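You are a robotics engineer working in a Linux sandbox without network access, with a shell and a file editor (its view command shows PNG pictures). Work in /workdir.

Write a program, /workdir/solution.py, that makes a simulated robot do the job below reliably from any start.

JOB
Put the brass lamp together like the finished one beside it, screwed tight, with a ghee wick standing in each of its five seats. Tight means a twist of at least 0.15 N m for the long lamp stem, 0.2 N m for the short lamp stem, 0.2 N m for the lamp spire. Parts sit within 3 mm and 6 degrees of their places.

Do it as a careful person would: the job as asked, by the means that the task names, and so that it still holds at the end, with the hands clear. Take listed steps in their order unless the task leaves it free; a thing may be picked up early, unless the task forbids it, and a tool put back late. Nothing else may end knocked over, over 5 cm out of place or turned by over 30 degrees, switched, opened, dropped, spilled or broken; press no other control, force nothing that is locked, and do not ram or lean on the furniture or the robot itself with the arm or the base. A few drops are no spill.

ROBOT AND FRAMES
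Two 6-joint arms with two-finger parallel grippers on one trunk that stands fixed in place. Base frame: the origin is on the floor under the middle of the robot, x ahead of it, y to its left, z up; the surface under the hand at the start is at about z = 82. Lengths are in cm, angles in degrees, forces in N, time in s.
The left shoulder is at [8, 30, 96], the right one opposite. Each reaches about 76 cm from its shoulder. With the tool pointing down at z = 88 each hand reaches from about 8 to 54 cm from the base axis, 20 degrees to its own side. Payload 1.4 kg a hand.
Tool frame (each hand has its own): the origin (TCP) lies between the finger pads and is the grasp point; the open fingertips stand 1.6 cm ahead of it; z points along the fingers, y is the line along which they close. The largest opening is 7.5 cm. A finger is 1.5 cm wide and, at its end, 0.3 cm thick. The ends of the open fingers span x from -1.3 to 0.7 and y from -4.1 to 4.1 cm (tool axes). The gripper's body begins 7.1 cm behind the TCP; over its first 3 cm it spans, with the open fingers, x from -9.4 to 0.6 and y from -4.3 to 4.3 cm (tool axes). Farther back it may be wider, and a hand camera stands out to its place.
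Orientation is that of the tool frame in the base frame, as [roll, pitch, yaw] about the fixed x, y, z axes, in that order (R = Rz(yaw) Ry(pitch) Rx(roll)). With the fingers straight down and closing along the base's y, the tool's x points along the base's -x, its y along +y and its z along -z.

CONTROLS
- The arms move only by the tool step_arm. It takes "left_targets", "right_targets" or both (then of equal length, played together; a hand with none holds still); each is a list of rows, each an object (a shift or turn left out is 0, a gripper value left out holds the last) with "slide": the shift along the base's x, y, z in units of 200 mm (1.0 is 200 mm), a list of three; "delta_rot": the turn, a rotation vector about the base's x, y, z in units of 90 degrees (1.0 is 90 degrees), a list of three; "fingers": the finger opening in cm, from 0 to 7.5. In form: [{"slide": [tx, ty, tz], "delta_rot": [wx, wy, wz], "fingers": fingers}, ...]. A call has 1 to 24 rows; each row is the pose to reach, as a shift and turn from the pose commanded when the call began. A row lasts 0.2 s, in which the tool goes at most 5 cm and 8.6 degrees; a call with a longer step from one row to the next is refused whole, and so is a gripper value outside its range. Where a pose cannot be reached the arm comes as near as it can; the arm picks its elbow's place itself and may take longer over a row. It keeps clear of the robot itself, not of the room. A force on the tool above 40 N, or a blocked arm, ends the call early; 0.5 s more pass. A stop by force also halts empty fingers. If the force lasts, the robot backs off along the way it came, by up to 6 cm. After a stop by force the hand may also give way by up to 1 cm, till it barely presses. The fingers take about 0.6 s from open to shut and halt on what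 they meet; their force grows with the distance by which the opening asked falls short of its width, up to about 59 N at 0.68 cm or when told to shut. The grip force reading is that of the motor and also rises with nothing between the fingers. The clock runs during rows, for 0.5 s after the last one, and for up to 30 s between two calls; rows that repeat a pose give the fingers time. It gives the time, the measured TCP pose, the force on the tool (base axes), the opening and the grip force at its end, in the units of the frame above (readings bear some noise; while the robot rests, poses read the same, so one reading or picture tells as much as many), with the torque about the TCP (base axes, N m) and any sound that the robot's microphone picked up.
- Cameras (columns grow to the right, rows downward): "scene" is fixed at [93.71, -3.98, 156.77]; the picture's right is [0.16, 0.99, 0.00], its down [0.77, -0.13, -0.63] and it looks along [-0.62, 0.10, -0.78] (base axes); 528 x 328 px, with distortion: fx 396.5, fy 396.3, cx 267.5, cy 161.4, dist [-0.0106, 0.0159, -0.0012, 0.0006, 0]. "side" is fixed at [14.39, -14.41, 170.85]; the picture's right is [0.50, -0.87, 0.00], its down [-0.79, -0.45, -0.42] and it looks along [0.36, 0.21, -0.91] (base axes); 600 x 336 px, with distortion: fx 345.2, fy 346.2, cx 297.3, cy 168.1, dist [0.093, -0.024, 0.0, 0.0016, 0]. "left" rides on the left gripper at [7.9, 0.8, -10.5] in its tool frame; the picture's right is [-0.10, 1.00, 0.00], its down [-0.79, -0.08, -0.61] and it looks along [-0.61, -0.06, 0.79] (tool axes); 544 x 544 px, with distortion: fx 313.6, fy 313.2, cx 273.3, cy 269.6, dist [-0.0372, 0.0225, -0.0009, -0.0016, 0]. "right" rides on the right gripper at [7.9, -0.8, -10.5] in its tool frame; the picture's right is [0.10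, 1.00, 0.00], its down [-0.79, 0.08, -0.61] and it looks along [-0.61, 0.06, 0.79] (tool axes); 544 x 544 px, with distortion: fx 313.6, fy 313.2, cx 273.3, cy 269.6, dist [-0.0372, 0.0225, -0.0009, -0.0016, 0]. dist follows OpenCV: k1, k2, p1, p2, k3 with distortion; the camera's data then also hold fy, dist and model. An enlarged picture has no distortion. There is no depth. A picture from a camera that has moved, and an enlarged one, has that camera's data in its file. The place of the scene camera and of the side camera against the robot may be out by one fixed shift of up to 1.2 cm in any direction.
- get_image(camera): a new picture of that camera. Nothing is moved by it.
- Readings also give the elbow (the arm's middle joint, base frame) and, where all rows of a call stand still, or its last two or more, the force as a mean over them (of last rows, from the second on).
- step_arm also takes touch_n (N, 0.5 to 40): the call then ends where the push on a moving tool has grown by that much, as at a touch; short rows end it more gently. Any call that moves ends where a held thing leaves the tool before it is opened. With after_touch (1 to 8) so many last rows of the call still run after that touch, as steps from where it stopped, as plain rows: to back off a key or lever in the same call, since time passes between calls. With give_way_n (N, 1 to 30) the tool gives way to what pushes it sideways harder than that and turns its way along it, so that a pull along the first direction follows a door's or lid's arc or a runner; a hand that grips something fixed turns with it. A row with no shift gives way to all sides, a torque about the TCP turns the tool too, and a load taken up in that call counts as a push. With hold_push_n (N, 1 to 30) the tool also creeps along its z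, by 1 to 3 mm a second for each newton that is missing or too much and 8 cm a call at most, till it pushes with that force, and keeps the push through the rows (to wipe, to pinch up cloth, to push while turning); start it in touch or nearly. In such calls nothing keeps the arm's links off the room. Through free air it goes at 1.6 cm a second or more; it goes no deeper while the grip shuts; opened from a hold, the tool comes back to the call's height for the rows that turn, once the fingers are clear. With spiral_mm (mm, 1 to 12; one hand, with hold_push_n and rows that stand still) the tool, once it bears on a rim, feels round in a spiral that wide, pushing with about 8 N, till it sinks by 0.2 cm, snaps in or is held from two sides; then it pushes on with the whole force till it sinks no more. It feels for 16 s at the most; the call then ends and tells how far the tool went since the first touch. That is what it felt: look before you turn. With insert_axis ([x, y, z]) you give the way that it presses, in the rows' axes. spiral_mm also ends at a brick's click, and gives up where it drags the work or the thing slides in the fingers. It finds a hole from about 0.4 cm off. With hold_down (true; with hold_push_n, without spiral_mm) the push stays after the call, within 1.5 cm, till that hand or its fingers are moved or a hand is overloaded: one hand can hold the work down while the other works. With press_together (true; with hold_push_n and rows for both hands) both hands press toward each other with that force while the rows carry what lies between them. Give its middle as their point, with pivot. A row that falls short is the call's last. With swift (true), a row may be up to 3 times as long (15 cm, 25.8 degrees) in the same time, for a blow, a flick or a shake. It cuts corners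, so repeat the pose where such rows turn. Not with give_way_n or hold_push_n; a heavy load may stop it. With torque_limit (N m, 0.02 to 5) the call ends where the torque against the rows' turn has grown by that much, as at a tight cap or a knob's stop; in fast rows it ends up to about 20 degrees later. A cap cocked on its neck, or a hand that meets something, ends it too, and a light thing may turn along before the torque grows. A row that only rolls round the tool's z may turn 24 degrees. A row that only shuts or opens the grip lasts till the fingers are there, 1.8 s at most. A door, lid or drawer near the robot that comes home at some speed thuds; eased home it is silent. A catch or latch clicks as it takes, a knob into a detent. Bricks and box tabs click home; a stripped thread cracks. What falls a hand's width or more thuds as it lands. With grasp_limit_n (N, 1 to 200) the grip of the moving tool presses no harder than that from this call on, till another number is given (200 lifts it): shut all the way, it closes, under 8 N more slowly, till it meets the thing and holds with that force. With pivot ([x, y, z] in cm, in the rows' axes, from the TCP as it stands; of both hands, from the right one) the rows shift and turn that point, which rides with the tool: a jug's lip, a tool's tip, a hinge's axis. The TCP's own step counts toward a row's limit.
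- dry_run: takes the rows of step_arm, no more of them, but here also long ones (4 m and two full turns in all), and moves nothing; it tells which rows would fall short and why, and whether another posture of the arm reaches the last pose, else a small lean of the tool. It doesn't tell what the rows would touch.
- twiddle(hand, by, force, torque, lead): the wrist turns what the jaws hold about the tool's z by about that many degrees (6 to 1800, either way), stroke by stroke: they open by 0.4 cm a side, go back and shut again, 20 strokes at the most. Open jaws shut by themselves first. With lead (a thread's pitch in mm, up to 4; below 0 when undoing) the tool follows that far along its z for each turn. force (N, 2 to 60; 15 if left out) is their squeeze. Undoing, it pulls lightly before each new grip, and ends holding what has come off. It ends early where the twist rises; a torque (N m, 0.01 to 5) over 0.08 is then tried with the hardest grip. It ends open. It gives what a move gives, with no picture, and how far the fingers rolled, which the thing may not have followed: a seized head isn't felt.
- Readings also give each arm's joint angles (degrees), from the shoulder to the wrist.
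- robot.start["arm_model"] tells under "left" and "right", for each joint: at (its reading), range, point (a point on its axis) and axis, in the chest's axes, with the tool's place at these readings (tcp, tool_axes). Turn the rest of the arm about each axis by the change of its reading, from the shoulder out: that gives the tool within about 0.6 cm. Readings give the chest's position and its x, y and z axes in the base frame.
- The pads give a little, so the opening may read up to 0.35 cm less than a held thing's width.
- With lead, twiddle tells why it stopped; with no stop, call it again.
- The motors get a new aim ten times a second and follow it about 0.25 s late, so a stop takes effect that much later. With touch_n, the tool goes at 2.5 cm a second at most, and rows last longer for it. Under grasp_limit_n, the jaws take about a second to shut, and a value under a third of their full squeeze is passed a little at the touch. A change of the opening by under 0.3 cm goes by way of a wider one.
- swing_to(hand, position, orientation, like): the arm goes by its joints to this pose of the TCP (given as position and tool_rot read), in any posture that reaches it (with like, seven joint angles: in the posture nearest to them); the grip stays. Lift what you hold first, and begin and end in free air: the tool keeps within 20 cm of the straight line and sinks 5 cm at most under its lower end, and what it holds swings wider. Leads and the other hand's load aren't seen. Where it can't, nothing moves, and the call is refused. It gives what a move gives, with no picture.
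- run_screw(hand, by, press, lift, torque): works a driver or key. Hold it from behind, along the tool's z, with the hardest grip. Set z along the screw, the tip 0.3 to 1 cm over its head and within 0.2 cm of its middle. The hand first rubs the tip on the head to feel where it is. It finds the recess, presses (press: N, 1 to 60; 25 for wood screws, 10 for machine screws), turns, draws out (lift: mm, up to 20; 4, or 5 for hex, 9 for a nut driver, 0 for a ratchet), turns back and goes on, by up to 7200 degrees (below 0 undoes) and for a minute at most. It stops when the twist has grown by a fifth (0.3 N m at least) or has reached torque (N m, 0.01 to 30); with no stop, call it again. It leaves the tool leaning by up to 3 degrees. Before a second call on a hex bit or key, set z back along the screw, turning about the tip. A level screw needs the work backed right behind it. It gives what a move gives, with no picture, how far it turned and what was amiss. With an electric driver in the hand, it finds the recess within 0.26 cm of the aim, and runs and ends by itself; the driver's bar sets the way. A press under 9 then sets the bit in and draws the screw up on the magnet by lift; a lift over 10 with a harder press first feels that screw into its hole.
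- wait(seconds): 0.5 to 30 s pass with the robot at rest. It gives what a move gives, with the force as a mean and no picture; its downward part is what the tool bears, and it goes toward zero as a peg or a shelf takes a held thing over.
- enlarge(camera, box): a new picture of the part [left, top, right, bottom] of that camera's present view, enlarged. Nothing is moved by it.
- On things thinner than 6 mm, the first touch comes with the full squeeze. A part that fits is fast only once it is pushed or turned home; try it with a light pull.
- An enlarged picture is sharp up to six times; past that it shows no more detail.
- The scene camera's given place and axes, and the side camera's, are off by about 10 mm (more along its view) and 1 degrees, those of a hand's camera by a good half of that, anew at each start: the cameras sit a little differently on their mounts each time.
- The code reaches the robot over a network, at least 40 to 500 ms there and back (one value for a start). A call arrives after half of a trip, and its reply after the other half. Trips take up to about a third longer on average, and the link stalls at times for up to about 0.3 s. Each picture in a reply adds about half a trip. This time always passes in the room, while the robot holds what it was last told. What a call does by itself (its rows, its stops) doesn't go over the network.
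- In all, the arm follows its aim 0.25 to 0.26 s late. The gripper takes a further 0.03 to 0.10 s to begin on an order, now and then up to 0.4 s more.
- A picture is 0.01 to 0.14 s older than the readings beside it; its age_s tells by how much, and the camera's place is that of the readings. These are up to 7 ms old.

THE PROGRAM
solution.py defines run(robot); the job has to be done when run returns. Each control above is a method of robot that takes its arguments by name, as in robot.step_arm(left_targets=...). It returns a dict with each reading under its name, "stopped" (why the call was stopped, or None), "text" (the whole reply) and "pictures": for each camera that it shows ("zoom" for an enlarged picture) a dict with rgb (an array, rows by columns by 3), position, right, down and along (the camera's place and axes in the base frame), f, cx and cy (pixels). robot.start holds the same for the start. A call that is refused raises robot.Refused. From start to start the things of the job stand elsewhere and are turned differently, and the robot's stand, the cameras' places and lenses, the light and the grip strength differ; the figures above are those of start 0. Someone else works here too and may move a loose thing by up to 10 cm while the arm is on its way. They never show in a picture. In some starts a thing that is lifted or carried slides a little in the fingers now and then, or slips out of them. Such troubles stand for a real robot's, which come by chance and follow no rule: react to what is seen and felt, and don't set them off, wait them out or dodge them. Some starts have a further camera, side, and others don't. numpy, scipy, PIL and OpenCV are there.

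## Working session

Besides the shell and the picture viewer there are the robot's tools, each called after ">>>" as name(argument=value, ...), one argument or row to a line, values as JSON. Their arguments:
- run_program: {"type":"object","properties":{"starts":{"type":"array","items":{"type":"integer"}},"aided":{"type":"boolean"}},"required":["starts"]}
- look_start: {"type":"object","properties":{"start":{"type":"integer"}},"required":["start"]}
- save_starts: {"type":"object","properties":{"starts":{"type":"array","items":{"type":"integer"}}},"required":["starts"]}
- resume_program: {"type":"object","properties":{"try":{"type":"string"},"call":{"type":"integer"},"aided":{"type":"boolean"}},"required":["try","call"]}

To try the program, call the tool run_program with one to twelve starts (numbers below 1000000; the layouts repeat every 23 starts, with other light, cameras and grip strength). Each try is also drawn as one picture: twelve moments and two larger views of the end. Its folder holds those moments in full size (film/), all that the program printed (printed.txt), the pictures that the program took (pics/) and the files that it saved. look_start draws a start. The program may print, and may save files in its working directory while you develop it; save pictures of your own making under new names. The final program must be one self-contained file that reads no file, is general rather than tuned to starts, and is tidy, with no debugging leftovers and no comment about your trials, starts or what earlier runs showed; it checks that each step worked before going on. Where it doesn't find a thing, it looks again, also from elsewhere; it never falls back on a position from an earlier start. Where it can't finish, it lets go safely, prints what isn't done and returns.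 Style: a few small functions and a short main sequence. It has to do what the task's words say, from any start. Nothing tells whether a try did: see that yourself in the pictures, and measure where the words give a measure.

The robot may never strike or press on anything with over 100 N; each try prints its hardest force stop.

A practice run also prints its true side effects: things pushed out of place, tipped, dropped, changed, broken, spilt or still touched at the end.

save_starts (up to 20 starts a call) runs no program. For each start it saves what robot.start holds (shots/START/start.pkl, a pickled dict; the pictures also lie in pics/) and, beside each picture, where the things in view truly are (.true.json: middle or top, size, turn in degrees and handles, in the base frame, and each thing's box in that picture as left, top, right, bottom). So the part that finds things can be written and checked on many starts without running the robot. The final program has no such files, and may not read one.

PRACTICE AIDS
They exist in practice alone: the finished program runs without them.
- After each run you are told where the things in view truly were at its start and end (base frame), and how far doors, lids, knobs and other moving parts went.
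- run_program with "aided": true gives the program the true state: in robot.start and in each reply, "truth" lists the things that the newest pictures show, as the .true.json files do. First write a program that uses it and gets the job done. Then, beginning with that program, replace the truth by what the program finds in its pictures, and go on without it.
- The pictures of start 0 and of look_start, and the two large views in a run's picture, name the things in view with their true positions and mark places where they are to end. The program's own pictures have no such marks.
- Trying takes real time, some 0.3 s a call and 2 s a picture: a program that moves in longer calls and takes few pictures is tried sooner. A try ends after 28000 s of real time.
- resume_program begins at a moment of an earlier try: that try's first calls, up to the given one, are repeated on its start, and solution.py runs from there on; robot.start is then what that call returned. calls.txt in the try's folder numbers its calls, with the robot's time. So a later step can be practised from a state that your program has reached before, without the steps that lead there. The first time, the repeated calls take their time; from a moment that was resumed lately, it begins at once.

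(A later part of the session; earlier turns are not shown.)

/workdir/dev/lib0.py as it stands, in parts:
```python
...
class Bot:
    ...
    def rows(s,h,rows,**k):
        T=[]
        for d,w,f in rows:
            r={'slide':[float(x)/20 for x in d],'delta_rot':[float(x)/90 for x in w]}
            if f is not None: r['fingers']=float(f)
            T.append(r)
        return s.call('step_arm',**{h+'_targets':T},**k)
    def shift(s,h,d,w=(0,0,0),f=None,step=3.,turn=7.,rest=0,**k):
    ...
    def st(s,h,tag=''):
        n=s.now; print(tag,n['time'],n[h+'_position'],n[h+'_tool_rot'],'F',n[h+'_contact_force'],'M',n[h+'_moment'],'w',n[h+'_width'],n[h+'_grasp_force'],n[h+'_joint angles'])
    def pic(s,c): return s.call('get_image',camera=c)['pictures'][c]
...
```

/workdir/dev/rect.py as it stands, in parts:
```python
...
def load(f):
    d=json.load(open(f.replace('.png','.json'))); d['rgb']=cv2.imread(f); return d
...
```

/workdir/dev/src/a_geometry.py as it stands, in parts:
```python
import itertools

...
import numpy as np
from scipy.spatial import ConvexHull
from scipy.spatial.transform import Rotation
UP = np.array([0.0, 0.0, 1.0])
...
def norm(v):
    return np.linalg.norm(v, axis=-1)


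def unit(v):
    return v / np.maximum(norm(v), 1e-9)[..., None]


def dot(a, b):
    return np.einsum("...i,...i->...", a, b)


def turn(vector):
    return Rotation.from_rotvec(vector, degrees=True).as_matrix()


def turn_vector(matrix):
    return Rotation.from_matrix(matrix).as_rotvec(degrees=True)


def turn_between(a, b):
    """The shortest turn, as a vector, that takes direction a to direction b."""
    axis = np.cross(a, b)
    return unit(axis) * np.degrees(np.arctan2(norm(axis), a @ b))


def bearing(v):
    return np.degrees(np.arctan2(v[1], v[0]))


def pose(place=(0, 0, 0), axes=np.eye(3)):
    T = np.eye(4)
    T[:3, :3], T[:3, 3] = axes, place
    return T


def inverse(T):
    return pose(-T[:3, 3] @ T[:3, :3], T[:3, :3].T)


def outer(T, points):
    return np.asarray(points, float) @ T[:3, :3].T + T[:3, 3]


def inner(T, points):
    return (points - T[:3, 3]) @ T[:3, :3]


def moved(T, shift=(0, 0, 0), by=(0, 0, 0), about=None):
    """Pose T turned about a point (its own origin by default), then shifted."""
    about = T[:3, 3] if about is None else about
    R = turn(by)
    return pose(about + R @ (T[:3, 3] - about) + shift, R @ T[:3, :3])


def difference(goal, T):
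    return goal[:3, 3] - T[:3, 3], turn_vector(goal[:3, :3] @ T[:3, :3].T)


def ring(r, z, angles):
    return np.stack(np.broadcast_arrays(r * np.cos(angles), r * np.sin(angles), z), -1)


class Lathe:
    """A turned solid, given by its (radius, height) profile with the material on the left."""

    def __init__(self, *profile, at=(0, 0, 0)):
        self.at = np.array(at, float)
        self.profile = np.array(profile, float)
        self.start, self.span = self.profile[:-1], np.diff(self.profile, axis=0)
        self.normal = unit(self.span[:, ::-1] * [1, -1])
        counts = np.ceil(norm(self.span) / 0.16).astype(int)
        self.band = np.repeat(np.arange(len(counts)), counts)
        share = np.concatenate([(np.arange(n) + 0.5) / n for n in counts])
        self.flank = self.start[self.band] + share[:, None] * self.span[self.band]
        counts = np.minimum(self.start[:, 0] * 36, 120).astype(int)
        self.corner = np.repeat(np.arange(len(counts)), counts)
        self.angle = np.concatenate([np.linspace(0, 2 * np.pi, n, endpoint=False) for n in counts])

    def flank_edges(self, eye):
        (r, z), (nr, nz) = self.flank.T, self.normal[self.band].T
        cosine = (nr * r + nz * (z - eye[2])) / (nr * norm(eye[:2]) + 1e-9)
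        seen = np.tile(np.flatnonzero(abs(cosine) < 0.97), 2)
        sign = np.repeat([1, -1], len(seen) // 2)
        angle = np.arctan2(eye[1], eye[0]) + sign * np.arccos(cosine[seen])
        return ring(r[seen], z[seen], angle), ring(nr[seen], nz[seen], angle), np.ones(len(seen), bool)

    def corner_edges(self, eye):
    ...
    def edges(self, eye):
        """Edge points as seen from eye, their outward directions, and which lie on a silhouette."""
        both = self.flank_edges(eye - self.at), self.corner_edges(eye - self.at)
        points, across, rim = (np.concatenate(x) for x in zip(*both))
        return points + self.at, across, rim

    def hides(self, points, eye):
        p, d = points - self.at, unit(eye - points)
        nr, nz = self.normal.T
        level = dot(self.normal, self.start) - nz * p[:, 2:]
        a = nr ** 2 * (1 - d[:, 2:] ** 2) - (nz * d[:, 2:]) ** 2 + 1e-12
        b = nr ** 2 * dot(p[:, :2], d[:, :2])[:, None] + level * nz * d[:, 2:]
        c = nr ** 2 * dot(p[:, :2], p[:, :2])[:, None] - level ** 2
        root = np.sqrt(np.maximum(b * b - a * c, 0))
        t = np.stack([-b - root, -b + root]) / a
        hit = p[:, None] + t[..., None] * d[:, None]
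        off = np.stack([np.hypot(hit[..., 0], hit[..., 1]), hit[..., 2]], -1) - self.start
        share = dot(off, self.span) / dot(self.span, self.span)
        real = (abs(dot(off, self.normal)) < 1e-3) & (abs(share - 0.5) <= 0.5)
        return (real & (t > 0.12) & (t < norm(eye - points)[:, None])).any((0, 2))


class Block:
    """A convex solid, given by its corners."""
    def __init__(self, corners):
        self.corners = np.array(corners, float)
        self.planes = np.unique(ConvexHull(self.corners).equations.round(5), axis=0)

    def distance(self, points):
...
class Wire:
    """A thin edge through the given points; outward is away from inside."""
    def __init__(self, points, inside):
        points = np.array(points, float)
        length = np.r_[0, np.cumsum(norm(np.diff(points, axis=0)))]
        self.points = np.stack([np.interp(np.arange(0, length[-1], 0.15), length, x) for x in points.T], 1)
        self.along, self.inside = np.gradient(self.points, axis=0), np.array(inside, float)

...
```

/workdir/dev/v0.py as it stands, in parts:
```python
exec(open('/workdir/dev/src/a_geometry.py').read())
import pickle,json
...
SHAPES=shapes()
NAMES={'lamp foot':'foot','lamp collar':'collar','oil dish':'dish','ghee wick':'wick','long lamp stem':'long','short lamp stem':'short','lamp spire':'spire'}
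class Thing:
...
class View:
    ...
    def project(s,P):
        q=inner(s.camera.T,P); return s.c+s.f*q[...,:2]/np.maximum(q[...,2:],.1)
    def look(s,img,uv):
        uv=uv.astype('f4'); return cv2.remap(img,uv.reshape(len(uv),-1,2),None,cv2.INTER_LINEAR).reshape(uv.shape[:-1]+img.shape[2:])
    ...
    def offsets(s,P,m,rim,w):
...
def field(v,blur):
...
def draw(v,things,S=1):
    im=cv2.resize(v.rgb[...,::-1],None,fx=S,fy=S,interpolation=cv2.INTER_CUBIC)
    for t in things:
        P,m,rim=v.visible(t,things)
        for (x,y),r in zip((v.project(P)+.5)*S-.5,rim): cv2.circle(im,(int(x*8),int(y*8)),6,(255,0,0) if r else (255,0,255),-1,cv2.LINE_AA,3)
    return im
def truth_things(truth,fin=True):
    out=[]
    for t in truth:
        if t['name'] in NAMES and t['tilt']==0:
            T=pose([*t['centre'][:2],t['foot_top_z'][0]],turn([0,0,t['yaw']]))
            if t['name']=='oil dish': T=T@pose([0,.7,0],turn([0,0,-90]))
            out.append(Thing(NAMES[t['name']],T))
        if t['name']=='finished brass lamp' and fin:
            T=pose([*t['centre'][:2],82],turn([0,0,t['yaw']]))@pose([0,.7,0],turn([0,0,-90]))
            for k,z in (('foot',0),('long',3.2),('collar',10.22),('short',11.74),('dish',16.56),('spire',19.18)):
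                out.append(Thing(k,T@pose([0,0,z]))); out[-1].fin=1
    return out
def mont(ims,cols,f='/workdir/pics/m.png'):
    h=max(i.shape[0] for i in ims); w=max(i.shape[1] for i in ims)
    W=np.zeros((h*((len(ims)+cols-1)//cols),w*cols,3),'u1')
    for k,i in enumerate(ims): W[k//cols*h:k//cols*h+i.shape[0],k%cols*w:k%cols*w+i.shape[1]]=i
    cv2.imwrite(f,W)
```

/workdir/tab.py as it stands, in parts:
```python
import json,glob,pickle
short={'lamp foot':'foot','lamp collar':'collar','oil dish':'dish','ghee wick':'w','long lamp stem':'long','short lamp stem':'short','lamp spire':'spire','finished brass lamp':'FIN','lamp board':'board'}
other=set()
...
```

```bash
cd /workdir/dev; python3 - <<'E'
import json
P=json.load(open('prof_new.json'))
for k in P: P[k]=[[abs(round(a,2)),abs(round(b,2))] for a,b in P[k]]
P['foot']=[(0,0),(5.58,0),(5.58,0.31),(5.2,0.4),(5.1,0.83),(3.41,1.28),(3.27,1.61),(2.04,2.1),(1.55,2.8),(1.68,2.95),(1.58,3.14),(0.38,3.14),(0.38,4.15),(0.24,4.4),(0,4.4)]
P['seat']=[(1.46,0.6),(1.36,0.95),(1.27,0.6),(1.46,0.6)]
P['long'][13]=(0.97,6.6)
json.dump(P,open('prof.json','w'))
E
cat > t6.py <<'E'
from v0 import *
def tool(now,h): return pose(now[h+'_position'],Rotation.from_euler('xyz',now[h+'_tool_rot'],degrees=True).as_matrix())
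views=[]
for run in ('006_start0','006_start13'):
    L=pickle.load(open(f'../runs/{run}/log.pkl','rb')); cams={}
    for e in L['log']:
        if e['tag'] in('finger','other','pose'):
            h=e['cam']; v=View(e['pic'],cams.get(h))
            if h not in cams: v.camera.T=inverse(tool(e['now'],h))@v.camera.T; cams[h]=v.camera; v.camera.n=(run,h)
            v.w=e['now'][h+'_width']; v.tag=e['tag']; views.append(v)
for s in range(1,23):
    d=pickle.load(open(f'../shots/{s}/start.pkl','rb'))
    for h in('left','right'):
        v=View(d['pictures'][h]); v.camera.T=inverse(tool(d,h))@v.camera.T; v.camera.n=(s,h); v.w=7.5; v.tag='start'; views.append(v)
for v in views[-6:]: print(v.camera.T[:3,3],turn_vector(v.camera.T[:3,:3]))
v=[v for v in views if v.tag=='other'][0]
def bp(uv,ax,val):
    r=v.camera.T[:3,:3]@np.r_[(np.array(uv)-v.c)/v.f,1]; e=v.camera.T[:3,3]; return e+r*(val-e[ax])/r[ax]
for uv in ((189,225),(194,232),(184,320),(173,403)): print(bp(uv,1,-3.75))
for uv in ((366,238),(361,250),(361,350),(361,455)): print(bp(uv,1,3.75))
for uv in ((186,225),(150,260),(115,295),(55,345),(0,412),(369,239),(395,272),(420,305),(480,355),(533,411)): print(bp(uv,0,.5))
ims=[v.rgb[200:470,:,::-1] for v in views if v.tag=='other'][:2]+[v.rgb[200:470,:,::-1] for v in views if v.tag=='other'][3:5]
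mont([cv2.resize(np.sqrt(i*255.).astype('u1'),None,fx=1.5,fy=1.5,interpolation=cv2.INTER_CUBIC) for i in ims],2)
E
python3 t6.py
```

```text
[  7.83   0.79 -10.51] [-28.38 -31.41  91.75]
[  7.91  -0.7  -10.49] [-30.55 -27.82  81.03]
[  7.86   0.73 -10.47] [-28.43 -31.42  91.69]
[  7.85  -0.73 -10.51] [-30.53 -27.77  81.1 ]
[  7.93   0.84 -10.53] [-28.42 -31.4   91.78]
[  7.99  -0.74 -10.51] [-30.56 -27.73  81.15]
[ 0.72 -3.75  1.55]
[-0.15 -3.75  2.4 ]
[-2.96 -3.75 -0.64]
[-5.1  -3.75 -3.42]
[1.39 3.75 0.6 ]
[0.71 3.75 0.71]
[-1.95  3.75 -2.52]
[-4.36  3.75 -5.46]
[ 0.5  -3.97  1.89]
[ 0.5  -4.71 -0.89]
[ 0.5  -5.21 -2.9 ]
[ 0.5  -5.98 -5.  ]
[ 0.5  -6.17 -6.89]
[0.5  4.49 2.04]
[ 0.5   4.97 -0.41]
[ 0.5   5.31 -2.29]
[ 0.5   6.43 -4.4 ]
[ 0.5   6.95 -6.16]
```

View /workdir/pics/m.png

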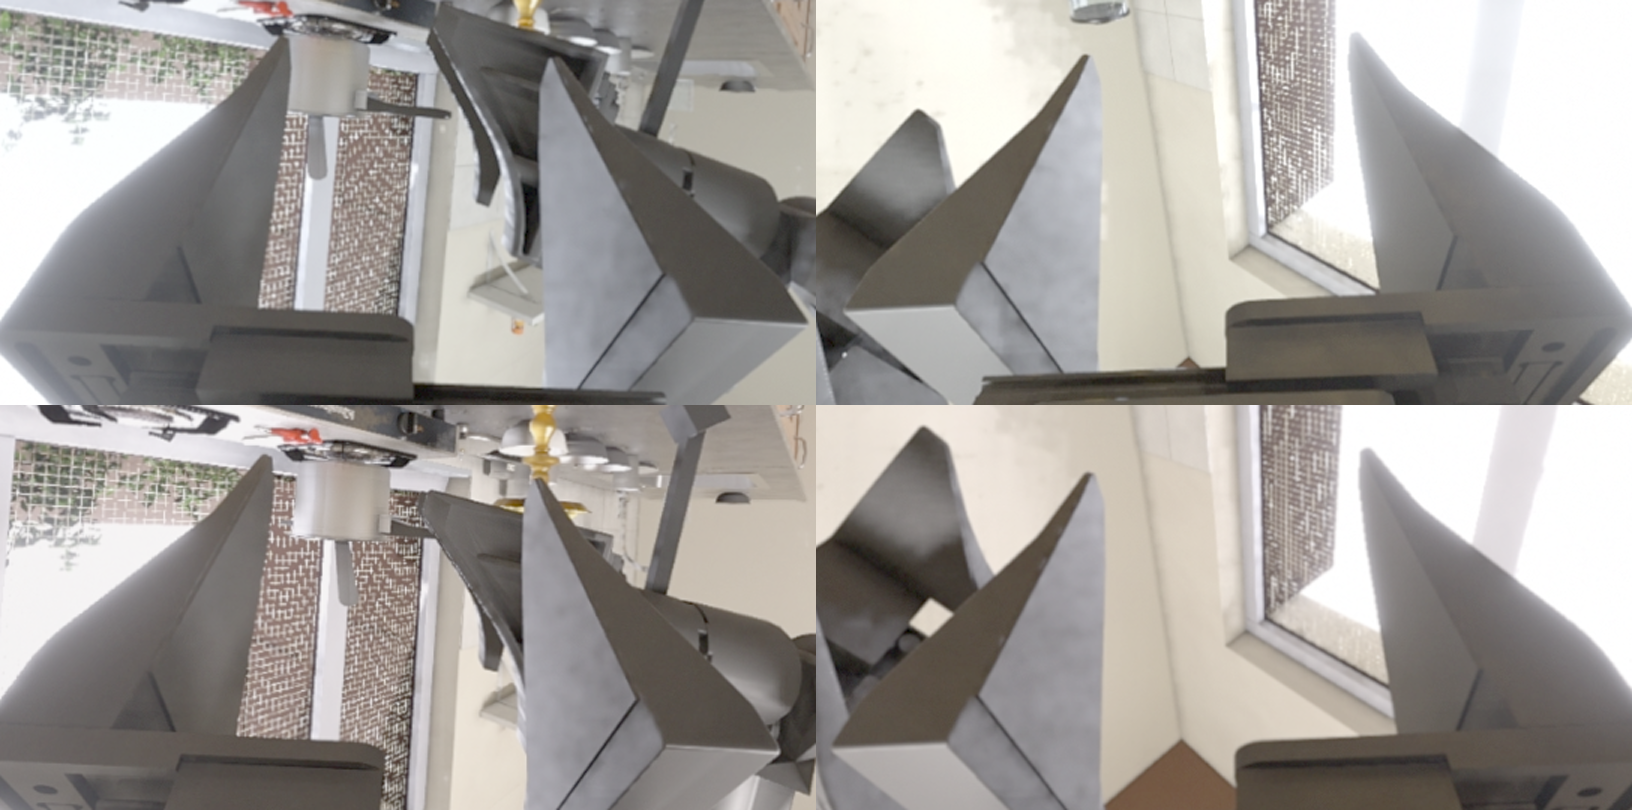

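```bash
cd /workdir/dev; python3 - <<'E'
s=open('t6.py').read()
s=s[:s.index('for v in views[-6:]')]+'''
F0=np.array([(-4.5,0,-4.2),(-2.3,0,-1.6),(-0.25,0,1.5),(0.55,0,1.55),(0.55,.3,1.55),(0.6,1.0,-0.8),(0.6,1.45,-2.7),(0.6,2.3,-4.8),(0.6,2.7,-6.4)])
F=F0.copy()
class Fing:
    kind='f'
    def __init__(s,w): s.w=w; s.T=np.eye(4)
    def edges(s,eye):
        n=np.ceil(norm(np.diff(F0,axis=0))/.12).astype(int); b=np.repeat(np.arange(len(n)),n); sh=np.concatenate([(np.arange(k)+.5)/k for k in n])
        out=[]
        for sg in(1,-1):
            G=(F+[0,s.w/2,0])*[1,sg,1]; P=G[b]+sh[:,None]*(G[b+1]-G[b]); m=unit(np.cross(G[b+1]-G[b],eye-P))*sg
            out.append((P,m,b,sh,np.full(len(b),sg)))
        P,m,s.b,s.sh,s.sg=(np.concatenate(x) for x in zip(*out))
        return P,m,np.zeros(len(P),bool)
    def hides(s,P,eye): return np.zeros(len(P),bool)
for v in views: v.tone[...,1]=50
cams={}
for v in views: cams.setdefault(v.camera,[]).append(v)
rng=np.random.default_rng(0)
for c,vs in cams.items():
    sg=1 if c.n[1]=='left' else -1; c.T[:3,3]=[7.9,.78*sg,-10.5]
    c.T0=c.T.copy(); mu=np.zeros(6); sig=np.array([.4,.4,.4,.4,.4,.4]); C=np.diag(sig**2)
    for bl in (8,6,5,4,3,2,1.5):
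        X=rng.multivariate_normal(mu,C,1500); R=turn(X[:,3:])@c.T0[:3,:3]; sc=0
        for u in vs[-3:]:
            P,m,_=Fing(u.w).edges(c.T[:3,3]); n=unit(u.project(P+.01*m)-u.project(P)); W=np.c_[n[:,0]**2-n[:,1]**2,2*n[:,0]*n[:,1],0*n]
            q=(P[None]-(c.T0[:3,3]+X[:,:3])[:,None])@R; sc=sc+dot(u.look(field(u,bl),u.c+u.f*q[...,:2]/q[...,2:]),W).mean(1); u.F={}
        top=X[np.argsort(-sc)[:40]]; mu=top[:5].mean(0); C=np.cov(top.T)*1.2+np.diag((sig*.02)**2); c.T=moved(c.T0,mu[:3],mu[3:])
    c.sc=sc.max()/len(vs[-3:])
print(np.array([c.sc for c in cams]))
cams={c:v for c,v in cams.items() if c.sc>.3}
keys=list(cams); n=6*len(keys)+F.size; sF=np.full(F.shape,.3); sF[:4,1]=1e-4; sF[3:,0]=.05; sF[3:5,2]=.05
sig=np.r_[np.tile([.35]*6,len(keys)),sF.ravel()]
for w in (8,6,5,4,3,3,2,2,2):
    x=np.r_[np.concatenate([np.r_[difference(c.T,c.T0)] for c in keys]),(F-F0).ravel()]
    H=np.diag(sig**-2.); g=-x/sig**2; tot=[]
    for i,c in enumerate(keys):
        for v in cams[c]:
            f=Fing(v.w); P,m,rim=f.edges(c.T[:3,3]); off,wt,scale=v.offsets(P,m,rim,w); wt=wt/(1+(off/(.35*w))**2); tot.append(wt); wt=wt/w**2
            A=np.zeros((len(P),len(F),3)); k=np.arange(len(P)); mm=m*np.c_[k*0+1,f.sg,k*0+1]; A[k,f.b]+=mm*(1-f.sh[:,None]); A[k,f.b+1]+=mm*f.sh[:,None]
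            J=np.c_[-m,-np.radians(np.cross(P-c.T[:3,3],m)),A.reshape(len(P),-1)]*scale[:,None]; cols=[*range(6*i,6*i+6),*range(n-F.size,n)]
            H[np.ix_(cols,cols)]+=J.T@(J*wt[:,None]); g[cols]+=J.T@(off*wt)
    st=np.linalg.solve(H,g); F+=st[-F.size:].reshape(-1,3)
    for c,d in zip(keys,st[:-F.size].reshape(-1,6)): c.T=moved(c.T,d[:3],d[3:])
print(np.concatenate(tot).mean()); print(F)
X=np.array([np.r_[difference(c.T,c.T0)] for c in keys]); print(X.mean(0),X.std(0)); print([(c.n,x) for c,x in zip(keys[:4],X)])
mont([draw(v,[Fing(v.w)])[190:470] for v in [v for v in views if v.tag in('finger',)][1:8:2]+views[-2:]],3)
'''
open('t6.py','w').write(s)
E
time python3 t6.py
```

```text
[0.39 0.47 0.37 0.42 0.35 0.39 0.39 0.44 0.43 0.4  0.45 0.41 0.44 0.36 0.42 0.4  0.27 0.43 0.44 0.48 0.43 0.41 0.42 0.44 0.23 0.45 0.51 0.43 0.41 0.42 0.39 0.38 0.48 0.39 0.47 0.43 0.41 0.46 0.44
 0.4  0.61 0.42 0.35 0.37 0.46 0.42 0.42 0.48]
0.37966998052835804
[[-4.61  0.   -4.12]
 [-2.09  0.   -0.32]
 [-0.61 -0.    1.5 ]
 [ 0.52  0.    1.53]
 [ 0.57  0.27  1.54]
 [ 0.58  0.75 -1.18]
 [ 0.57  1.42 -2.78]
 [ 0.67  2.22 -4.96]
 [ 0.66  2.51 -6.44]]
[-0.07 -0.07  0.01  0.   -0.    0.04] [0.49 0.26 0.52 0.23 0.14 0.17]
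[(('006_start0', 'right'), array([-0.4 , -0.22,  0.46, -0.22, -0.41,  0.12])), (('006_start0', 'left'), array([-0.4 ,  0.25,  0.28,  0.26, -0.44,  0.25])), (('006_start13', 'right'), array([-0.12,  0.13,  0.57, -0.32,  0.24, -0.41])), (('006_start13', 'left'), array([-0.46,  0.13,  0.73,  0.59,  0.34,  0.62]))]
real	0m16.023s
user	0m15.652s
sys	0m1.446s
```

View /workdir/pics/m.png

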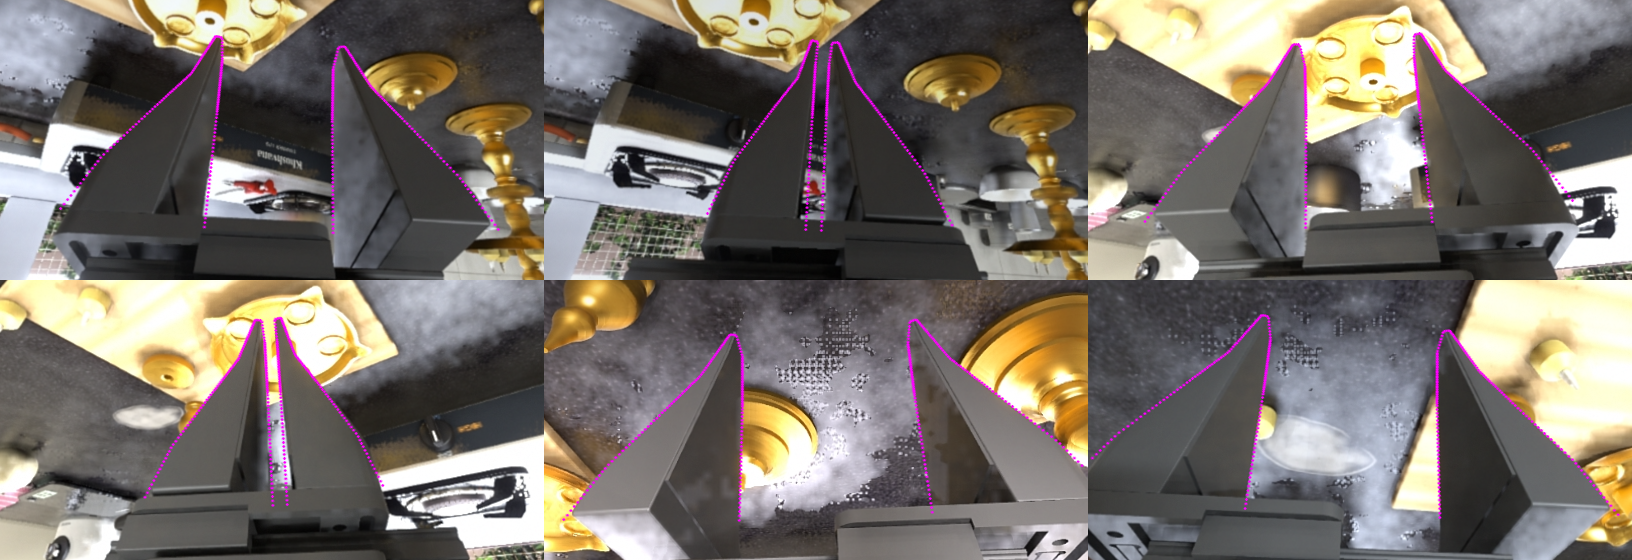

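```bash
cd /workdir/dev; python3 - <<'E'
s=open('src/a_geometry.py').read()
open('geom_old.py','w').write(s)
v=open('v0.py').read().replace('src/a_geometry.py','geom_old.py'); open('v0.py','w').write(v)
s=s.replace('''def __init__(self, *profile, at=(0, 0, 0)):
        self.at = np.array(at, float)
''','''def __init__(self, *profile):
''')
s=s.replace('''        self.angle = np.concatenate([np.linspace(0, 2 * np.pi, n, endpoint=False) for n in counts])
''','''        self.angle = np.concatenate([np.linspace(0, 2 * np.pi, n, endpoint=False) for n in counts])
        self.skin = np.vstack([ring(r, z, np.linspace(0, 2 * np.pi, 2 + int(7 * r))) for r, z in
                               [*self.start, *self.flank[::7]]])
''')
s=s.replace('''        both = self.flank_edges(eye - self.at), self.corner_edges(eye - self.at)
        points, across, rim = (np.concatenate(x) for x in zip(*both))
        return points + self.at, across, rim
''','''        return joined([self.flank_edges(eye), self.corner_edges(eye)])
''')
s=s.replace("p, d = points - self.at, unit(eye - points)","p, d = points, unit(eye - points)")
s=s.replace('''        self.corners = np.array(corners, float)
        self.planes = np.unique(ConvexHull(self.corners).equations.round(5), axis=0)
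''','''        self.skin = np.array(corners, float)
        self.planes = np.unique(ConvexHull(self.skin).equations.round(5), axis=0)
''')
s=s.replace("self.points","self.skin")
s=s.replace('''class Lathe:''','''def joined(rows):
    return tuple(np.concatenate(column) for column in zip(*rows))


class Lathe:''')
s+='''

def box(xs, ys, zs):
    return Block(list(itertools.product(xs, ys, zs)))


class Thing:
    """A rigid thing at pose T, made of (solid, offset) pieces."""

    def __init__(self, kind, T, pieces=None):
        self.kind, self.T, self.pieces = kind, T, pieces or PIECES[kind]

    @property
    def place(self):
        return self.T[:3, 3]

    @property
    def axis(self):
        return self.T[:3, 2]

    @property
    def tilt(self):
        return norm(turn_between(self.axis, UP))

    def at(self, height):
        return self.place + height * self.axis

    def skin(self):
        return outer(self.T, np.vstack([solid.skin + offset for solid, offset in self.pieces]))

    def edges(self, eye):
        rows = [(offset, *solid.edges(inner(self.T, eye) - offset)) for solid, offset in self.pieces]
        points, across, rim = joined([(p + offset, a, r) for offset, p, a, r in rows])
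        return outer(self.T, points), across @ self.T[:3, :3].T, rim

    def hides(self, points, eye):
        points, eye = inner(self.T, points), inner(self.T, eye)
        rays, hidden = unit(points - eye), np.zeros(len(points), bool)
        for solid, offset in self.pieces:
            middle, radius = bounds(solid)
            toward = middle + offset - eye
            near = ~hidden & (toward @ toward - (rays @ toward) ** 2 < radius ** 2)
            if near.any():
                hidden[near] = solid.hides(points[near] - offset, eye - offset)
        return hidden


@functools.cache
def bounds(solid):
    middle = (solid.skin.min(0) + solid.skin.max(0)) / 2
    return middle, norm(solid.skin - middle).max() + 0.1
'''
s=s.replace("import itertools","import functools\nimport itertools")
open('src/a_geometry.py','w').write(s)
E
cat > src/b_parts.py <<'E'


# ---------------------------------------------------------------- the parts

COUNTER, BOARD_THICKNESS, BOARD_HALF = 82.0, 0.9, np.array([14.0, 12.5])
ORIGIN = np.zeros(3)
SEATS = ring(4.62, 0.62, np.radians(np.arange(0, 360, 72)))
SPOUT = np.arange(-13, 14.0)
SHAPES = {
    "foot": Lathe((0, 0), (5.58, 0), (5.58, .31), (5.2, .4), (5.1, .83), (3.41, 1.28), (3.27, 1.61),
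                  (2.04, 2.1), (1.55, 2.8), (1.68, 2.95), (1.58, 3.14), (.38, 3.14), (.38, 4.15),
                  (.24, 4.4), (0, 4.4)),
    "long stem": Lathe((0, 0), (1.47, 0), (1.47, .3), (1.15, .86), (1.27, 1.23), (1.69, 1.81), (1.81, 2.31),
                       (1.86, 2.84), (1.77, 3.2), (1.28, 4.09), (1.04, 4.78), (.93, 5.63), (1.31, 5.92),
                       (.97, 6.6), (1.4, 6.97), (.37, 6.97), (.37, 9.51), (.24, 9.7), (0, 9.7)),
    "collar": Lathe((.5, 0), (1.53, 0), (2.55, .33), (2.65, .58), (2.59, 1.11), (1.34, 1.5), (.59, 1.5), (.5, 0)),
    "short stem": Lathe((0, 0), (1.37, 0), (1.37, .31), (1.04, .72), (1.27, 1.45), (1.26, 2.73), (.97, 3.54),
                        (1.17, 4.14), (1.44, 4.46), (1.8, 4.71), (.39, 4.71), (.39, 8.28), (.23, 8.6), (0, 8.6)),
    "dish": Lathe((.43, 0), (4.19, 0), (6.35, .65), (6.92, 1.65), (6.59, 1.65), (6.01, .65), (1.23, .65),
                  (1.23, 2.6), (.43, 2.6), (.43, 0)),
    "spire": Lathe((0, 0), (1.24, 0), (1.24, .32), (.88, .69), (1.36, 1.45), (1.52, 2.04), (1.52, 2.88),
                   (1.35, 3.27), (.83, 4.08), (.57, 4.58), (.73, 5.05), (.65, 5.3), (.39, 5.8), (.09, 7), (0, 7)),
    "wick": Lathe((0, 0), (1.07, 0), (1.07, 1.32), (.39, 1.97), (.3, 1.97), (.1, 3.3), (0, 3.3)),
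    "seat": Lathe((1.46, 0), (1.36, .33), (1.27, 0), (1.46, 0)),
    "board": Wire([(*BOARD_HALF * c, BOARD_THICKNESS) for c in ((1, 1), (-1, 1), (-1, -1), (1, -1), (1, 1))],
                  (0, 0, BOARD_THICKNESS)),
}
PIECES = {kind: [(shape, ORIGIN)] for kind, shape in SHAPES.items()}
PIECES["dish"] += [(SHAPES["seat"], seat) for seat in SEATS]
PIECES["dish"] += [(Wire(ring(6.92 + 1.38 * np.exp(-(SPOUT / 6.3) ** 2), 1.68, np.radians(SPOUT + a)), (0, 0, 1.68)),
                    ORIGIN) for a in range(0, 360, 72)]

# Height of each part's underside in the lamp, from the bottom up.
LEVEL = {"foot": 0.0, "long stem": 3.2, "collar": 10.22, "short stem": 11.74, "dish": 16.56, "spire": 19.18}
# Where the fingers take each part: height above its underside, and its width there.
GRIP = {"long stem": (2.7, 3.8), "collar": (0.85, 5.4), "short stem": (2.15, 2.6), "dish": (2.0, 2.5),
        "spire": (2.45, 3.1), "wick": (1.0, 2.2)}


def lamp_pieces(kinds):
    return [(solid, offset + LEVEL[kind] * UP) for kind in kinds for solid, offset in PIECES[kind]]


PIECES["finished lamp"] = lamp_pieces(LEVEL) + [(SHAPES["wick"], seat + LEVEL["dish"] * UP) for seat in SEATS]
E
cat > src/c_vision.py <<'E'


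# ---------------------------------------------------------------- fitting shapes to pictures

class Camera:
    def __init__(self, T):
        self.T = T


def given_pose(picture):
    axes = np.array([picture[key] for key in ("right", "down", "along")]).T
    return pose(picture["position"], Rotation.from_matrix(axes).as_matrix())


def sample(image, pixels):
    grid = pixels.astype(np.float32).reshape(len(pixels), -1, 2)
    return cv2.remap(image, grid, None, cv2.INTER_LINEAR).reshape(pixels.shape[:-1] + image.shape[2:])


class View:
    """A picture without distortion, its camera, and the robot's links that may hide things in it."""

    def __init__(self, picture, camera, links=()):
        self.camera, self.links, self.rgb = camera, list(links), picture["rgb"]
        self.f, self.centre = picture["f"], np.array([picture["cx"], picture["cy"]])
        self.size, self.fields = np.array(self.rgb.shape[1::-1]), {}
        if "dist" in picture:
            lens, ideal = (np.array([[self.f, 0, self.centre[0]], [0, fy, self.centre[1]], [0, 0, 1]])
                           for fy in (picture["fy"], self.f))
            grid = cv2.initUndistortRectifyMap(lens, np.array(picture["dist"], float), None, ideal,
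                                               self.rgb.shape[1::-1], cv2.CV_32FC1)
            self.rgb = cv2.remap(self.rgb, *grid, cv2.INTER_CUBIC, borderMode=cv2.BORDER_REPLICATE)
        r, g, b = cv2.GaussianBlur(self.rgb.astype(np.float32), (0, 0), 0.9).transpose(2, 0, 1)
        yellow, red = (g - b) / (r + 25), (r - g) / (r + 25)
        self.gold = np.clip((yellow - np.maximum(0.8 * red, 0.08) + np.maximum(yellow - 0.3, 0) - 0.04) / 0.24, 0, 1)
        self.tone = np.dstack([0.2 * (r + g + b), 0.5 * (r + g) - b, r - g])
        self.slopes = [cv2.Sobel(self.tone, -1, *order, scale=1 / 8) for order in ((1, 0), (0, 1))]

    @property
    def eye(self):
        return self.camera.T[:3, 3]

    def project(self, points):
        p = inner(self.camera.T, points)
        return self.centre + self.f * p[..., :2] / np.maximum(p[..., 2:], 0.1)

    def shows(self, points, things=()):
        pixels = self.project(points)
        seen = ((pixels > 3) & (pixels < self.size - 4)).all(1)
        for thing in [*self.links, *things]:
            if seen.any():
                seen[seen] = ~thing.hides(points[seen], self.eye)
        return seen

    def edges(self, thing, others=()):
        """The thing's edge points in sight; their outward directions in space and in pixels a cm."""
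        points, across, rim = thing.edges(self.eye)
        seen = self.shows(points + 0.015 * across, {thing, *others})
        points, across = points[seen], across[seen]
        return points, across, (self.project(points + 0.01 * across) - self.project(points)) * 100, rim[seen]

    def field(self, blur):
        """Blurred maps of the edges' direction and of the way in which the picture turns golden."""
        if blur not in self.fields:
            gx, gy = self.slopes
            xx, yy, xy = dot(gx, gx), dot(gy, gy), dot(gx, gy)
            lines = cv2.GaussianBlur(np.dstack([xx - yy, 2 * xy]) / (xx + yy + 9)[..., None], (0, 0), blur)
            rise = np.dstack(np.gradient(cv2.GaussianBlur(self.gold, (0, 0), blur))[::-1]) * blur * 2.5
            self.fields[blur] = np.dstack([lines, rise / np.sqrt(dot(rise, rise) + 0.15)[..., None]])
        return self.fields[blur]

    def agreement(self, points, outward, rim, blur):
        """How well each of many placings of the same edge points suits the picture, point by point."""
        x, y = unit(outward).T
        return dot(sample(self.field(blur), self.project(points)), np.c_[x * x - y * y, 2 * x * y, -x * rim, -y * rim])

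    def offsets(self, points, outward, rim, reach):
        """Pixels from each edge point to the best edge within reach, and how clear that edge is."""
        steps, across = np.arange(-reach - 1, reach + 2), unit(outward)[:, None, None]
        along = across[..., ::-1] * [1, -1]
        grid = self.project(points)[:, None, None] + steps[:, None, None] * across + np.c_[[-1.5, 0, 1.5]] * along
        slope = np.stack([sample(s, grid).mean(2) for s in self.slopes], -1)
        crossing = dot(slope, across)
        strength = norm(crossing)
        value = np.maximum(strength - norm(dot(slope, along)) - 0.5 * rim[:, None] * crossing[..., 1], 0)
        peak = (strength[:, 1:-1] >= strength[:, :-2]) & (strength[:, 1:-1] > strength[:, 2:])
        score = peak * (value / (value + 6) * np.exp(-0.5 * (steps / reach) ** 2))[:, 1:-1]
        rows, best = np.arange(len(points)), score.argmax(1)
        a, b, c = (strength[rows, best + k] for k in range(3))
        return steps[best + 1] + np.clip(0.5 * (a - c) / np.minimum(a - 2 * b + c, -1e-6), -0.5, 0.5), score[rows, best]


def search(views, things, mover, spread, blurs=(8, 8, 6, 4, 3, 2), others=()):
    """Coarse fit: moves a thing or a camera, within spread (shift, turn), to where the outlines agree best."""
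    rng, spread = np.random.default_rng(0), np.array(spread, float)
    start, best, cover = mover.T, np.zeros(6), np.eye(6)
    for blur in blurs:
        trials = np.vstack([best, rng.multivariate_normal(best, cover, 1200)])
        poses = np.tile(start, (len(trials), 1, 1))
        poses[:, :3, :3] = turn((trials * spread)[:, 3:]) @ start[:3, :3]
        poses[:, :3, 3] += (trials * spread)[:, :3]
        change = poses @ inverse(mover.T) if mover in things else mover.T @ np.linalg.inv(poses)
        scores = [np.zeros((len(trials), 1))]
        for view in views:
            points, _, outward, rim = joined([view.edges(thing, others) for thing in things])
            some = rng.permutation(np.flatnonzero(rim | ~rim.any()))[:300]
            if len(some):
                placed = points[some] @ change[:, :3, :3].transpose(0, 2, 1) + change[:, None, :3, 3]
                scores.append(view.agreement(placed, outward[some], rim[some], blur))
        top = trials[np.argsort(0.002 * dot(trials, trials) - np.hstack(scores).mean(1))[:30]]
        best, cover = top[:5].mean(0), 1.2 * np.cov(top.T) + 4e-4 * np.eye(6)
        mover.T = moved(start, *np.split(best * spread, 2))


def refine(views, things, free, reaches=(6, 4, 3, 2, 2), others=()):
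    """Fine fit of everything in free, a dict from thing or camera to its spread (shift, turn)."""
    spread = np.maximum(np.concatenate(list(free.values())), 1e-4)
    total = np.zeros(len(spread))
    for reach in reaches:
        normal, pull = np.diag(spread ** -2.0), -total / spread ** 2
        for view, thing in itertools.product(views, things):
            if thing not in free and view.camera not in free:
                continue
            points, across, outward, rim = view.edges(thing, [*things, *others])
            if len(points) < 8:
                continue
            off, clear = view.offsets(points, outward, rim, reach)
            weight = clear / (1 + (off / (0.35 * reach)) ** 2) * np.where(rim, 1, 0.5) / reach ** 2
            slope = np.hstack([((mover is thing) - (mover is view.camera)) * norm(outward)[:, None]
                               * np.c_[across, np.radians(np.cross(points - mover.T[:3, 3], across))] for mover in free])
            normal += slope.T @ (slope * weight[:, None])
            pull += slope.T @ (off * weight)
        step = np.linalg.solve(normal, pull)
        total += step
        for mover, change in zip(free, step.reshape(-1, 2, 3)):
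            mover.T = moved(mover.T, *change)


def match(views, thing, others=()):
    """The share of the thing's outline in sight that lies on an edge; None if hardly any is in sight."""
    hits = []
    for view in views:
        points, _, outward, rim = view.edges(thing, others)
        if rim.sum() >= 12:
            off, clear = view.offsets(points[rim], outward[rim], rim[rim], 4)
            hits += list((clear > 0.25) & (abs(off) < 0.9 + 0.035 * norm(outward[rim])))
    return np.mean(hits) if hits else None


def spread(shift, tilt, lift=None, spin=0):
    return np.array([shift, shift, shift if lift is None else lift, tilt, tilt, spin], float)
E
cat > src/d_arm.py <<'E'


# ---------------------------------------------------------------- the arms

JOINT_LOW, JOINT_HIGH = np.array([-140, -88, 28, -88, -88, -118]), np.array([140, 118, 172, 88, 88, 118])
JOINT_PLACES = [(0, 0, 0), (2, 0, 0), (0, 0, 26.4), (-6, 0, 24.5), (0, 0, 7.4), (0, 0, 0)]
JOINT_AXES = np.array([(0, 0, 1), (0, 1, 0), (0, 1, 0), (0, 1, 0), (-1, 0, 0), (0, 0, 1)])
WRIST_TO_TOOL = np.array([4.4, 0, 16.63])
WIDE_OPEN = 7.5
FINGER_OUTLINE = np.array([(-4.6, 0, -4.1), (-2.1, 0, -0.3), (-0.6, 0, 1.5), (0.52, 0, 1.53), (0.57, 0.27, 1.54),
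                           (0.58, 0.75, -1.18), (0.57, 1.42, -2.78), (0.67, 2.22, -4.96), (0.66, 2.51, -6.44)])
# Cross-sections of a finger: z, least x, thickness.
FINGER_SECTIONS = [(1.6, -0.6, 0.3), (-1.2, -2.7, 0.8), (-5.0, -5.4, 2.25), (-7.1, -9.4, 2.6)]
FINGERS = {side: [(Block([(x, side * y, z) for z, back, thick in pair for x in (back, 0.65) for y in (0, thick)]), ORIGIN)
                  for pair in itertools.pairwise(FINGER_SECTIONS)] for side in (1, -1)}
PALM = [(box((-9.4, 0.7), (-4.8, 4.8), (-10.3, -7.1)), ORIGIN), (box((-7.4, -1.4), (-3, 3), (-20, -10)), ORIGIN)]
LINKS = {1: box((-4, 4), (-4.5, 4.5), (0, 30)), 2: box((-9.5, 0), (-4, 4), (0, 28)), 3: box((-10, 3.5), (-4.5, 4.5), (-3, 11))}


def link_poses(q):
    """The poses of the six links and of the tool, from the shoulder."""
    steps = [pose(place, axes) for place, axes in zip(JOINT_PLACES, turn(JOINT_AXES * q[:, None]))]
    return list(itertools.accumulate([*steps, pose(WRIST_TO_TOOL)], np.matmul))


def solve_joints(T):
    """Joint angles for a tool pose given from the shoulder; out of reach, the elbow comes out straight."""
    wrist, z = outer(T, -WRIST_TO_TOOL), T[:3, 2]
    out = unit(wrist * [1, 1, 0])
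    side = np.array([-out[1], out[0], 0])
    hand = np.arctan2(z[2], z @ out)
    r, h = wrist @ out - 2 - 7.4 * np.cos(hand), wrist[2] - 7.4 * np.sin(hand)
    upper = np.arctan2(h, r) + np.arccos(min(1, (r * r + h * h + 60.71) / (52.8 * np.hypot(r, h))))
    fore = np.arctan2(h - 26.4 * np.sin(upper), r - 26.4 * np.cos(upper)) - np.arctan2(6, 24.5)
    return np.degrees([np.arctan2(out[1], out[0]), np.pi / 2 - upper, upper - fore, fore - hand,
                       np.arcsin(z @ side), np.arctan2(T[:3, 0] @ side, T[:3, 1] @ side)])


def leeway(q):
    return min((q - JOINT_LOW).min(), (JOINT_HIGH - q).min())


def tool_axes(heading, lean):
    """Fingers that point down, leaning by lean toward heading, and close level."""
    return turn(heading * UP) @ turn([0, 180 - lean, 0])


class Arm:
    """One arm, with what the pictures have told of the difference between its readings and the truth."""

    def __init__(self, robot, name):
        self.robot, self.name, self.side = robot, name, 1 if name == "left" else -1
        self.shoulder, self.zeros, self.tip = pose((6, 30 * self.side, 96)), np.zeros(6), np.eye(4)
        self.lag, self.slack = np.array([0.25, 0.35, 0.35, 0.5, 0.5, 0.5]), np.zeros(6)
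        self.load = self.hold = None
        self.note(robot.start)
        self.mount = Camera(inverse(self.T) @ given_pose(robot.start["pictures"][name]))
        lens = [(x, y, z) for x in (-1.4, 1.4) for y in (-1.4, 1.4) for z in (-2.6, 0.2)]
        stalk = [(x, 0.6 * self.side + y, z + dz) for x, z in ((-2, -13), (8, -12)) for y in (-.9, .9) for dz in (-1, 1)]
        self.palm = PALM + [(Block(outer(self.mount.T, lens)), ORIGIN), (Block(stalk), ORIGIN)]

    def note(self, reply):
        axes = Rotation.from_euler("xyz", reply[self.name + "_tool_rot"], degrees=True).as_matrix()
        self.q = solve_joints(pose(np.subtract(reply[self.name + "_position"], (6, 30 * self.side, 96)), axes))
        self.width = reply[self.name + "_width"]
        self.force, self.moment = (np.array(reply[self.name + key]) for key in ("_contact_force", "_moment"))
        if self.load:
            self.load.T = self.T @ self.hold

    @property
    def T(self):
        return self.pose_at(self.q)

    def pose_at(self, q):
        return self.shoulder @ link_poses(q + self.zeros)[-1] @ self.tip

    def joints_for(self, T):
        return solve_joints(inverse(self.shoulder) @ T @ inverse(self.tip)) - self.zeros

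    def heading_to(self, point):
        return bearing(point - self.shoulder[:3, 3])

    def links(self, q=None, width=None):
        """The two fingers, the palm with its camera, and the arm's links."""
        poses = [self.shoulder @ T for T in link_poses((self.q if q is None else q) + self.zeros)]
        tool, half = poses[-1] @ self.tip, (self.width if width is None else width) / 2
        return ([Thing("finger", tool @ pose((0, side * half, 0)), FINGERS[side]) for side in FINGERS]
                + [Thing("palm", tool, self.palm)] + [Thing("link", poses[i], [(LINKS[i], ORIGIN)]) for i in LINKS])

    def calibrate(self, sights):
        """Fits the joints' zeros and the shoulder's pose to (joint angles, true tool pose) pairs."""
        prior = np.array([0.7, 0.7, 0.7, 4, 4, 4, 2, 2, 1, 0.6, 0.6, 0.6, 0.07, 0.07, 0.07, 0.3, 0.3, 0.3])

        def misfit(x):
            self.zeros, self.tip = x[:6], pose(x[12:15], turn(x[15:]))
            self.shoulder = pose(x[6:9] + (6, 30 * self.side, 96), turn(x[9:12]))
            errors = [np.concatenate(difference(T, self.pose_at(q))) / spread(0.08, 0.2, spin=0.2) for q, T in sights]
            return np.concatenate([x / prior, *errors])

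        return abs(misfit(least_squares(misfit, np.zeros(18), loss="soft_l1", f_scale=2).x)).max()

    def send(self, targets, widths=None, **options):
        """Plays joint targets, one a row, counted from where the joints now stand."""
        base, before, stopped = self.q, self.q, None
        for first in range(0, len(targets), 24):
            rows, begin = [], link_poses(base)[-1]
            for i, base in enumerate(targets[first:first + 24], first):
                shift, by = difference(link_poses(base)[-1], begin)
                rows.append({"slide": (shift / 20).tolist(), "delta_rot": (by / 90).tolist()})
                if widths is not None:
                    rows[-1]["fingers"] = float(np.broadcast_to(widths, len(targets))[i])
            reply = self.robot.step_arm(**{self.name + "_targets": rows}, **options)
            self.note(reply)
            if stopped := reply["stopped"]:
                break
        self.behind = np.zeros(6) if stopped else self.slack + base - self.q
        self.slack = np.clip(self.behind, -self.lag, self.lag)
        return stopped

    def follow(self, path, pace=1.0, width=None, **options):
        """Goes through the joint angles of path, leading each joint by what its friction holds back."""
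        targets, lead, last = [], self.slack, self.q
        for q in path:
            poses = [link_poses(last + (q - last) * share)[-1] for share in np.linspace(0, 1, 5)]
            rate = max(max(norm(d) / 3.5, norm(w) / 6.5) for d, w in itertools.starmap(difference, itertools.pairwise(poses)))
            lead = lead + np.clip(abs(q - last) / 0.1 - 0.3, 0, 1) * (np.sign(q - last) * self.lag - lead)
            targets += list(np.linspace(last, q, 2 + int(4 * rate / pace))[1:] + lead - self.slack)
            last = q
        return self.send(targets, width, **options)

    def glide(self, T, **options):
        """Goes straight to a pose."""
        start, (shift, by) = self.T, difference(T, self.T)
        shares = np.linspace(0, 1, 2 + int(max(norm(shift) / 3, norm(by) / 6)))[1:]
        return self.follow([self.joints_for(moved(start, s * shift, s * by)) for s in shares], **options)

    def settle(self, T, within=0.08, tries=4):
        for _ in range(tries):
            shift, by = difference(T, self.T)
            if (norm(shift) < within and norm(by) < 12 * within) or self.glide(T, pace=0.4):
                break

    def fingers(self, width, **options):
        self.send([self.q], min(width, WIDE_OPEN), **options)
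E
sed -i 's/^from scipy.spatial import ConvexHull/from scipy.optimize import least_squares\nfrom scipy.spatial import ConvexHull/' src/a_geometry.py
cat > dbg.py <<'E'


# ---- development only
import pickle, time
np.set_printoptions(precision=2, suppress=True, linewidth=220)
NAMES={'lamp foot':'foot','lamp collar':'collar','oil dish':'dish','ghee wick':'wick','long lamp stem':'long stem','short lamp stem':'short stem','lamp spire':'spire','finished brass lamp':'finished lamp','lamp board':'board'}
def truth_things(truth):
    out=[]
    for t in truth:
        if t['name'] in NAMES and t['tilt']==0:
            k=NAMES[t['name']]; T=pose([*t['centre'][:2],t['foot_top_z'][0]],turn([0,0,t['yaw']]))
            if k in('dish','finished lamp'): T=T@pose([0,.7,0],turn([0,0,-90]))
            if k=='board': T=T@pose([0,0,0],turn([0,0,90]))
            out.append(Thing(k,T))
    return out
def draw(v,things,S=1):
    im=cv2.resize(np.ascontiguousarray(v.rgb[...,::-1]),None,fx=S,fy=S,interpolation=cv2.INTER_CUBIC)
    for t in things:
        P,m,o,rim=v.edges(t,things)
        for (x,y),r in zip((v.project(P)+.5)*S-.5,rim): cv2.circle(im,(int(x*8),int(y*8)),5,(255,0,0) if r else (255,0,255),-1,cv2.LINE_AA,3)
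    return im
def mont(ims,cols,f='/workdir/pics/m.png'):
    h=max(i.shape[0] for i in ims); w=max(i.shape[1] for i in ims)
    W=np.zeros((h*((len(ims)+cols-1)//cols),w*cols,3),'u1')
    for k,i in enumerate(ims): W[k//cols*h:k//cols*h+i.shape[0],k%cols*w:k%cols*w+i.shape[1]]=i
    cv2.imwrite(f,W)
class Spy:
    def __init__(s,r): s.r=r; s.start=r.start; s.Refused=r.Refused; s.n=0; s.now=dict(r.start)
    def __getattr__(s,name):
        if name.startswith('__'): raise AttributeError(name)
        def f(**k):
            s.n+=1; a=getattr(s.r,name)(**k); s.now.update(a)
            if a.get('stopped'): print(f'[{s.n}] STOPPED',a['stopped'])
            extra=[l for l in a.get('text','').split('\n') if not l.startswith(('left','right','time','chest','taken')) and 'f, cx' not in l]
            if extra: print(f'[{s.n}] TEXT',extra)
            return a
        return f
    def __getstate__(s): return {'n':s.n}
    def true(s,kind): return [(t['centre'],t['yaw'],t['tilt'],t['foot_top_z'][0]) for t in s.now.get('truth',[]) if NAMES.get(t['name'])==kind]
E
cat > exp1.py <<'E'

def run(robot):
    robot=Spy(robot)
    th=truth_things(robot.start['truth'])
    rng=np.random.default_rng(1)
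    for name in ('left','right'):
        a=Arm(robot,name); sg=a.side
        a.glide(moved(a.T,[-4,0,10]))
        lag=a.lag; a.lag=np.full(6,1e-9); a.slack*=0
        e=np.zeros(6); E=[]
        for i in range(10):
            T=pose([rng.uniform(30,46),sg*rng.uniform(8,20),rng.uniform(97,104)],tool_axes(-sg*20+rng.uniform(-35,35),rng.uniform(25,55)))
            q0=a.q; q=a.joints_for(T); a.follow([q]); e=e+a.behind; E.append((np.sign(q-q0),e,abs(q-q0)>3))
        S,E,ok=map(np.array,zip(*E))
        hi=[E[(S[:,j]>0)&ok[:,j],j] for j in range(6)]; lo=[E[(S[:,j]<0)&ok[:,j],j] for j in range(6)]
        a.lag=np.array([(h.mean()-l.mean())/2 for h,l in zip(hi,lo)])
        print(name,'lag',a.lag,'sd',np.array([(h.std()+l.std())/2 for h,l in zip(hi,lo)]))
        T=pose([42,sg*15,99],tool_axes(-sg*20,45)); a.glide(T)
        lag=a.lag; a.lag=np.full(6,1e-9); a.slack*=0; e=np.zeros(6); E=[]
        for s in [1]*8+[-1]*12:
            a.send([a.q+.25*s*np.array([1,1,-1,1,1,1])]); e=e+a.behind; E.append(e)
        E=np.array(E); print(' slow lag',abs(E[4:8].mean(0)-E[-4:].mean(0))/2,'sd',(E[4:8].std(0)+E[-4:].std(0))/2)
        a.lag=abs(E[4:8].mean(0)-E[-4:].mean(0))/2
        for i in range(4):
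            T=moved(T,rng.normal(0,.3,3)); o=[]
            for k in range(4):
                a.glide(T,pace=.4); o.append(np.concatenate(norm(np.array(difference(T,a.T)))[None]))
            print('  settle',*o)
        a.glide(pose([28,sg*32,100],tool_axes(0,20)))
E
cat > build.sh <<'E'
#!/bin/bash
cd /workdir/dev; cat src/[a-z]_*.py "$@" > /workdir/solution.py; python3 -c "import sys; sys.path.insert(0,'/workdir'); import solution"
E
chmod +x build.sh; ./build.sh dbg.py exp1.py; cd ..; python3 -c "
from solution import *
q=np.array([20,10,100,30,-40,50.]); print(solve_joints(link_poses(q)[-1])); print(tool_axes(0,0),tool_axes(0,30)); print({k:len(Thing(k,np.eye(4)).skin()) for k in PIECES})"
```

```text
[ 20.  10. 100.  30. -40.  50.]
[[-1.  0.  0.]
 [ 0.  1.  0.]
 [-0.  0. -1.]] [[-0.87  0.    0.5 ]
 [ 0.    1.    0.  ]
 [-0.5   0.   -0.87]]
{'foot': 544, 'long stem': 288, 'collar': 172, 'short stem': 193, 'dish': 1105, 'spire': 176, 'wick': 58, 'seat': 56, 'board': 707, 'finished lamp': 2768}
```

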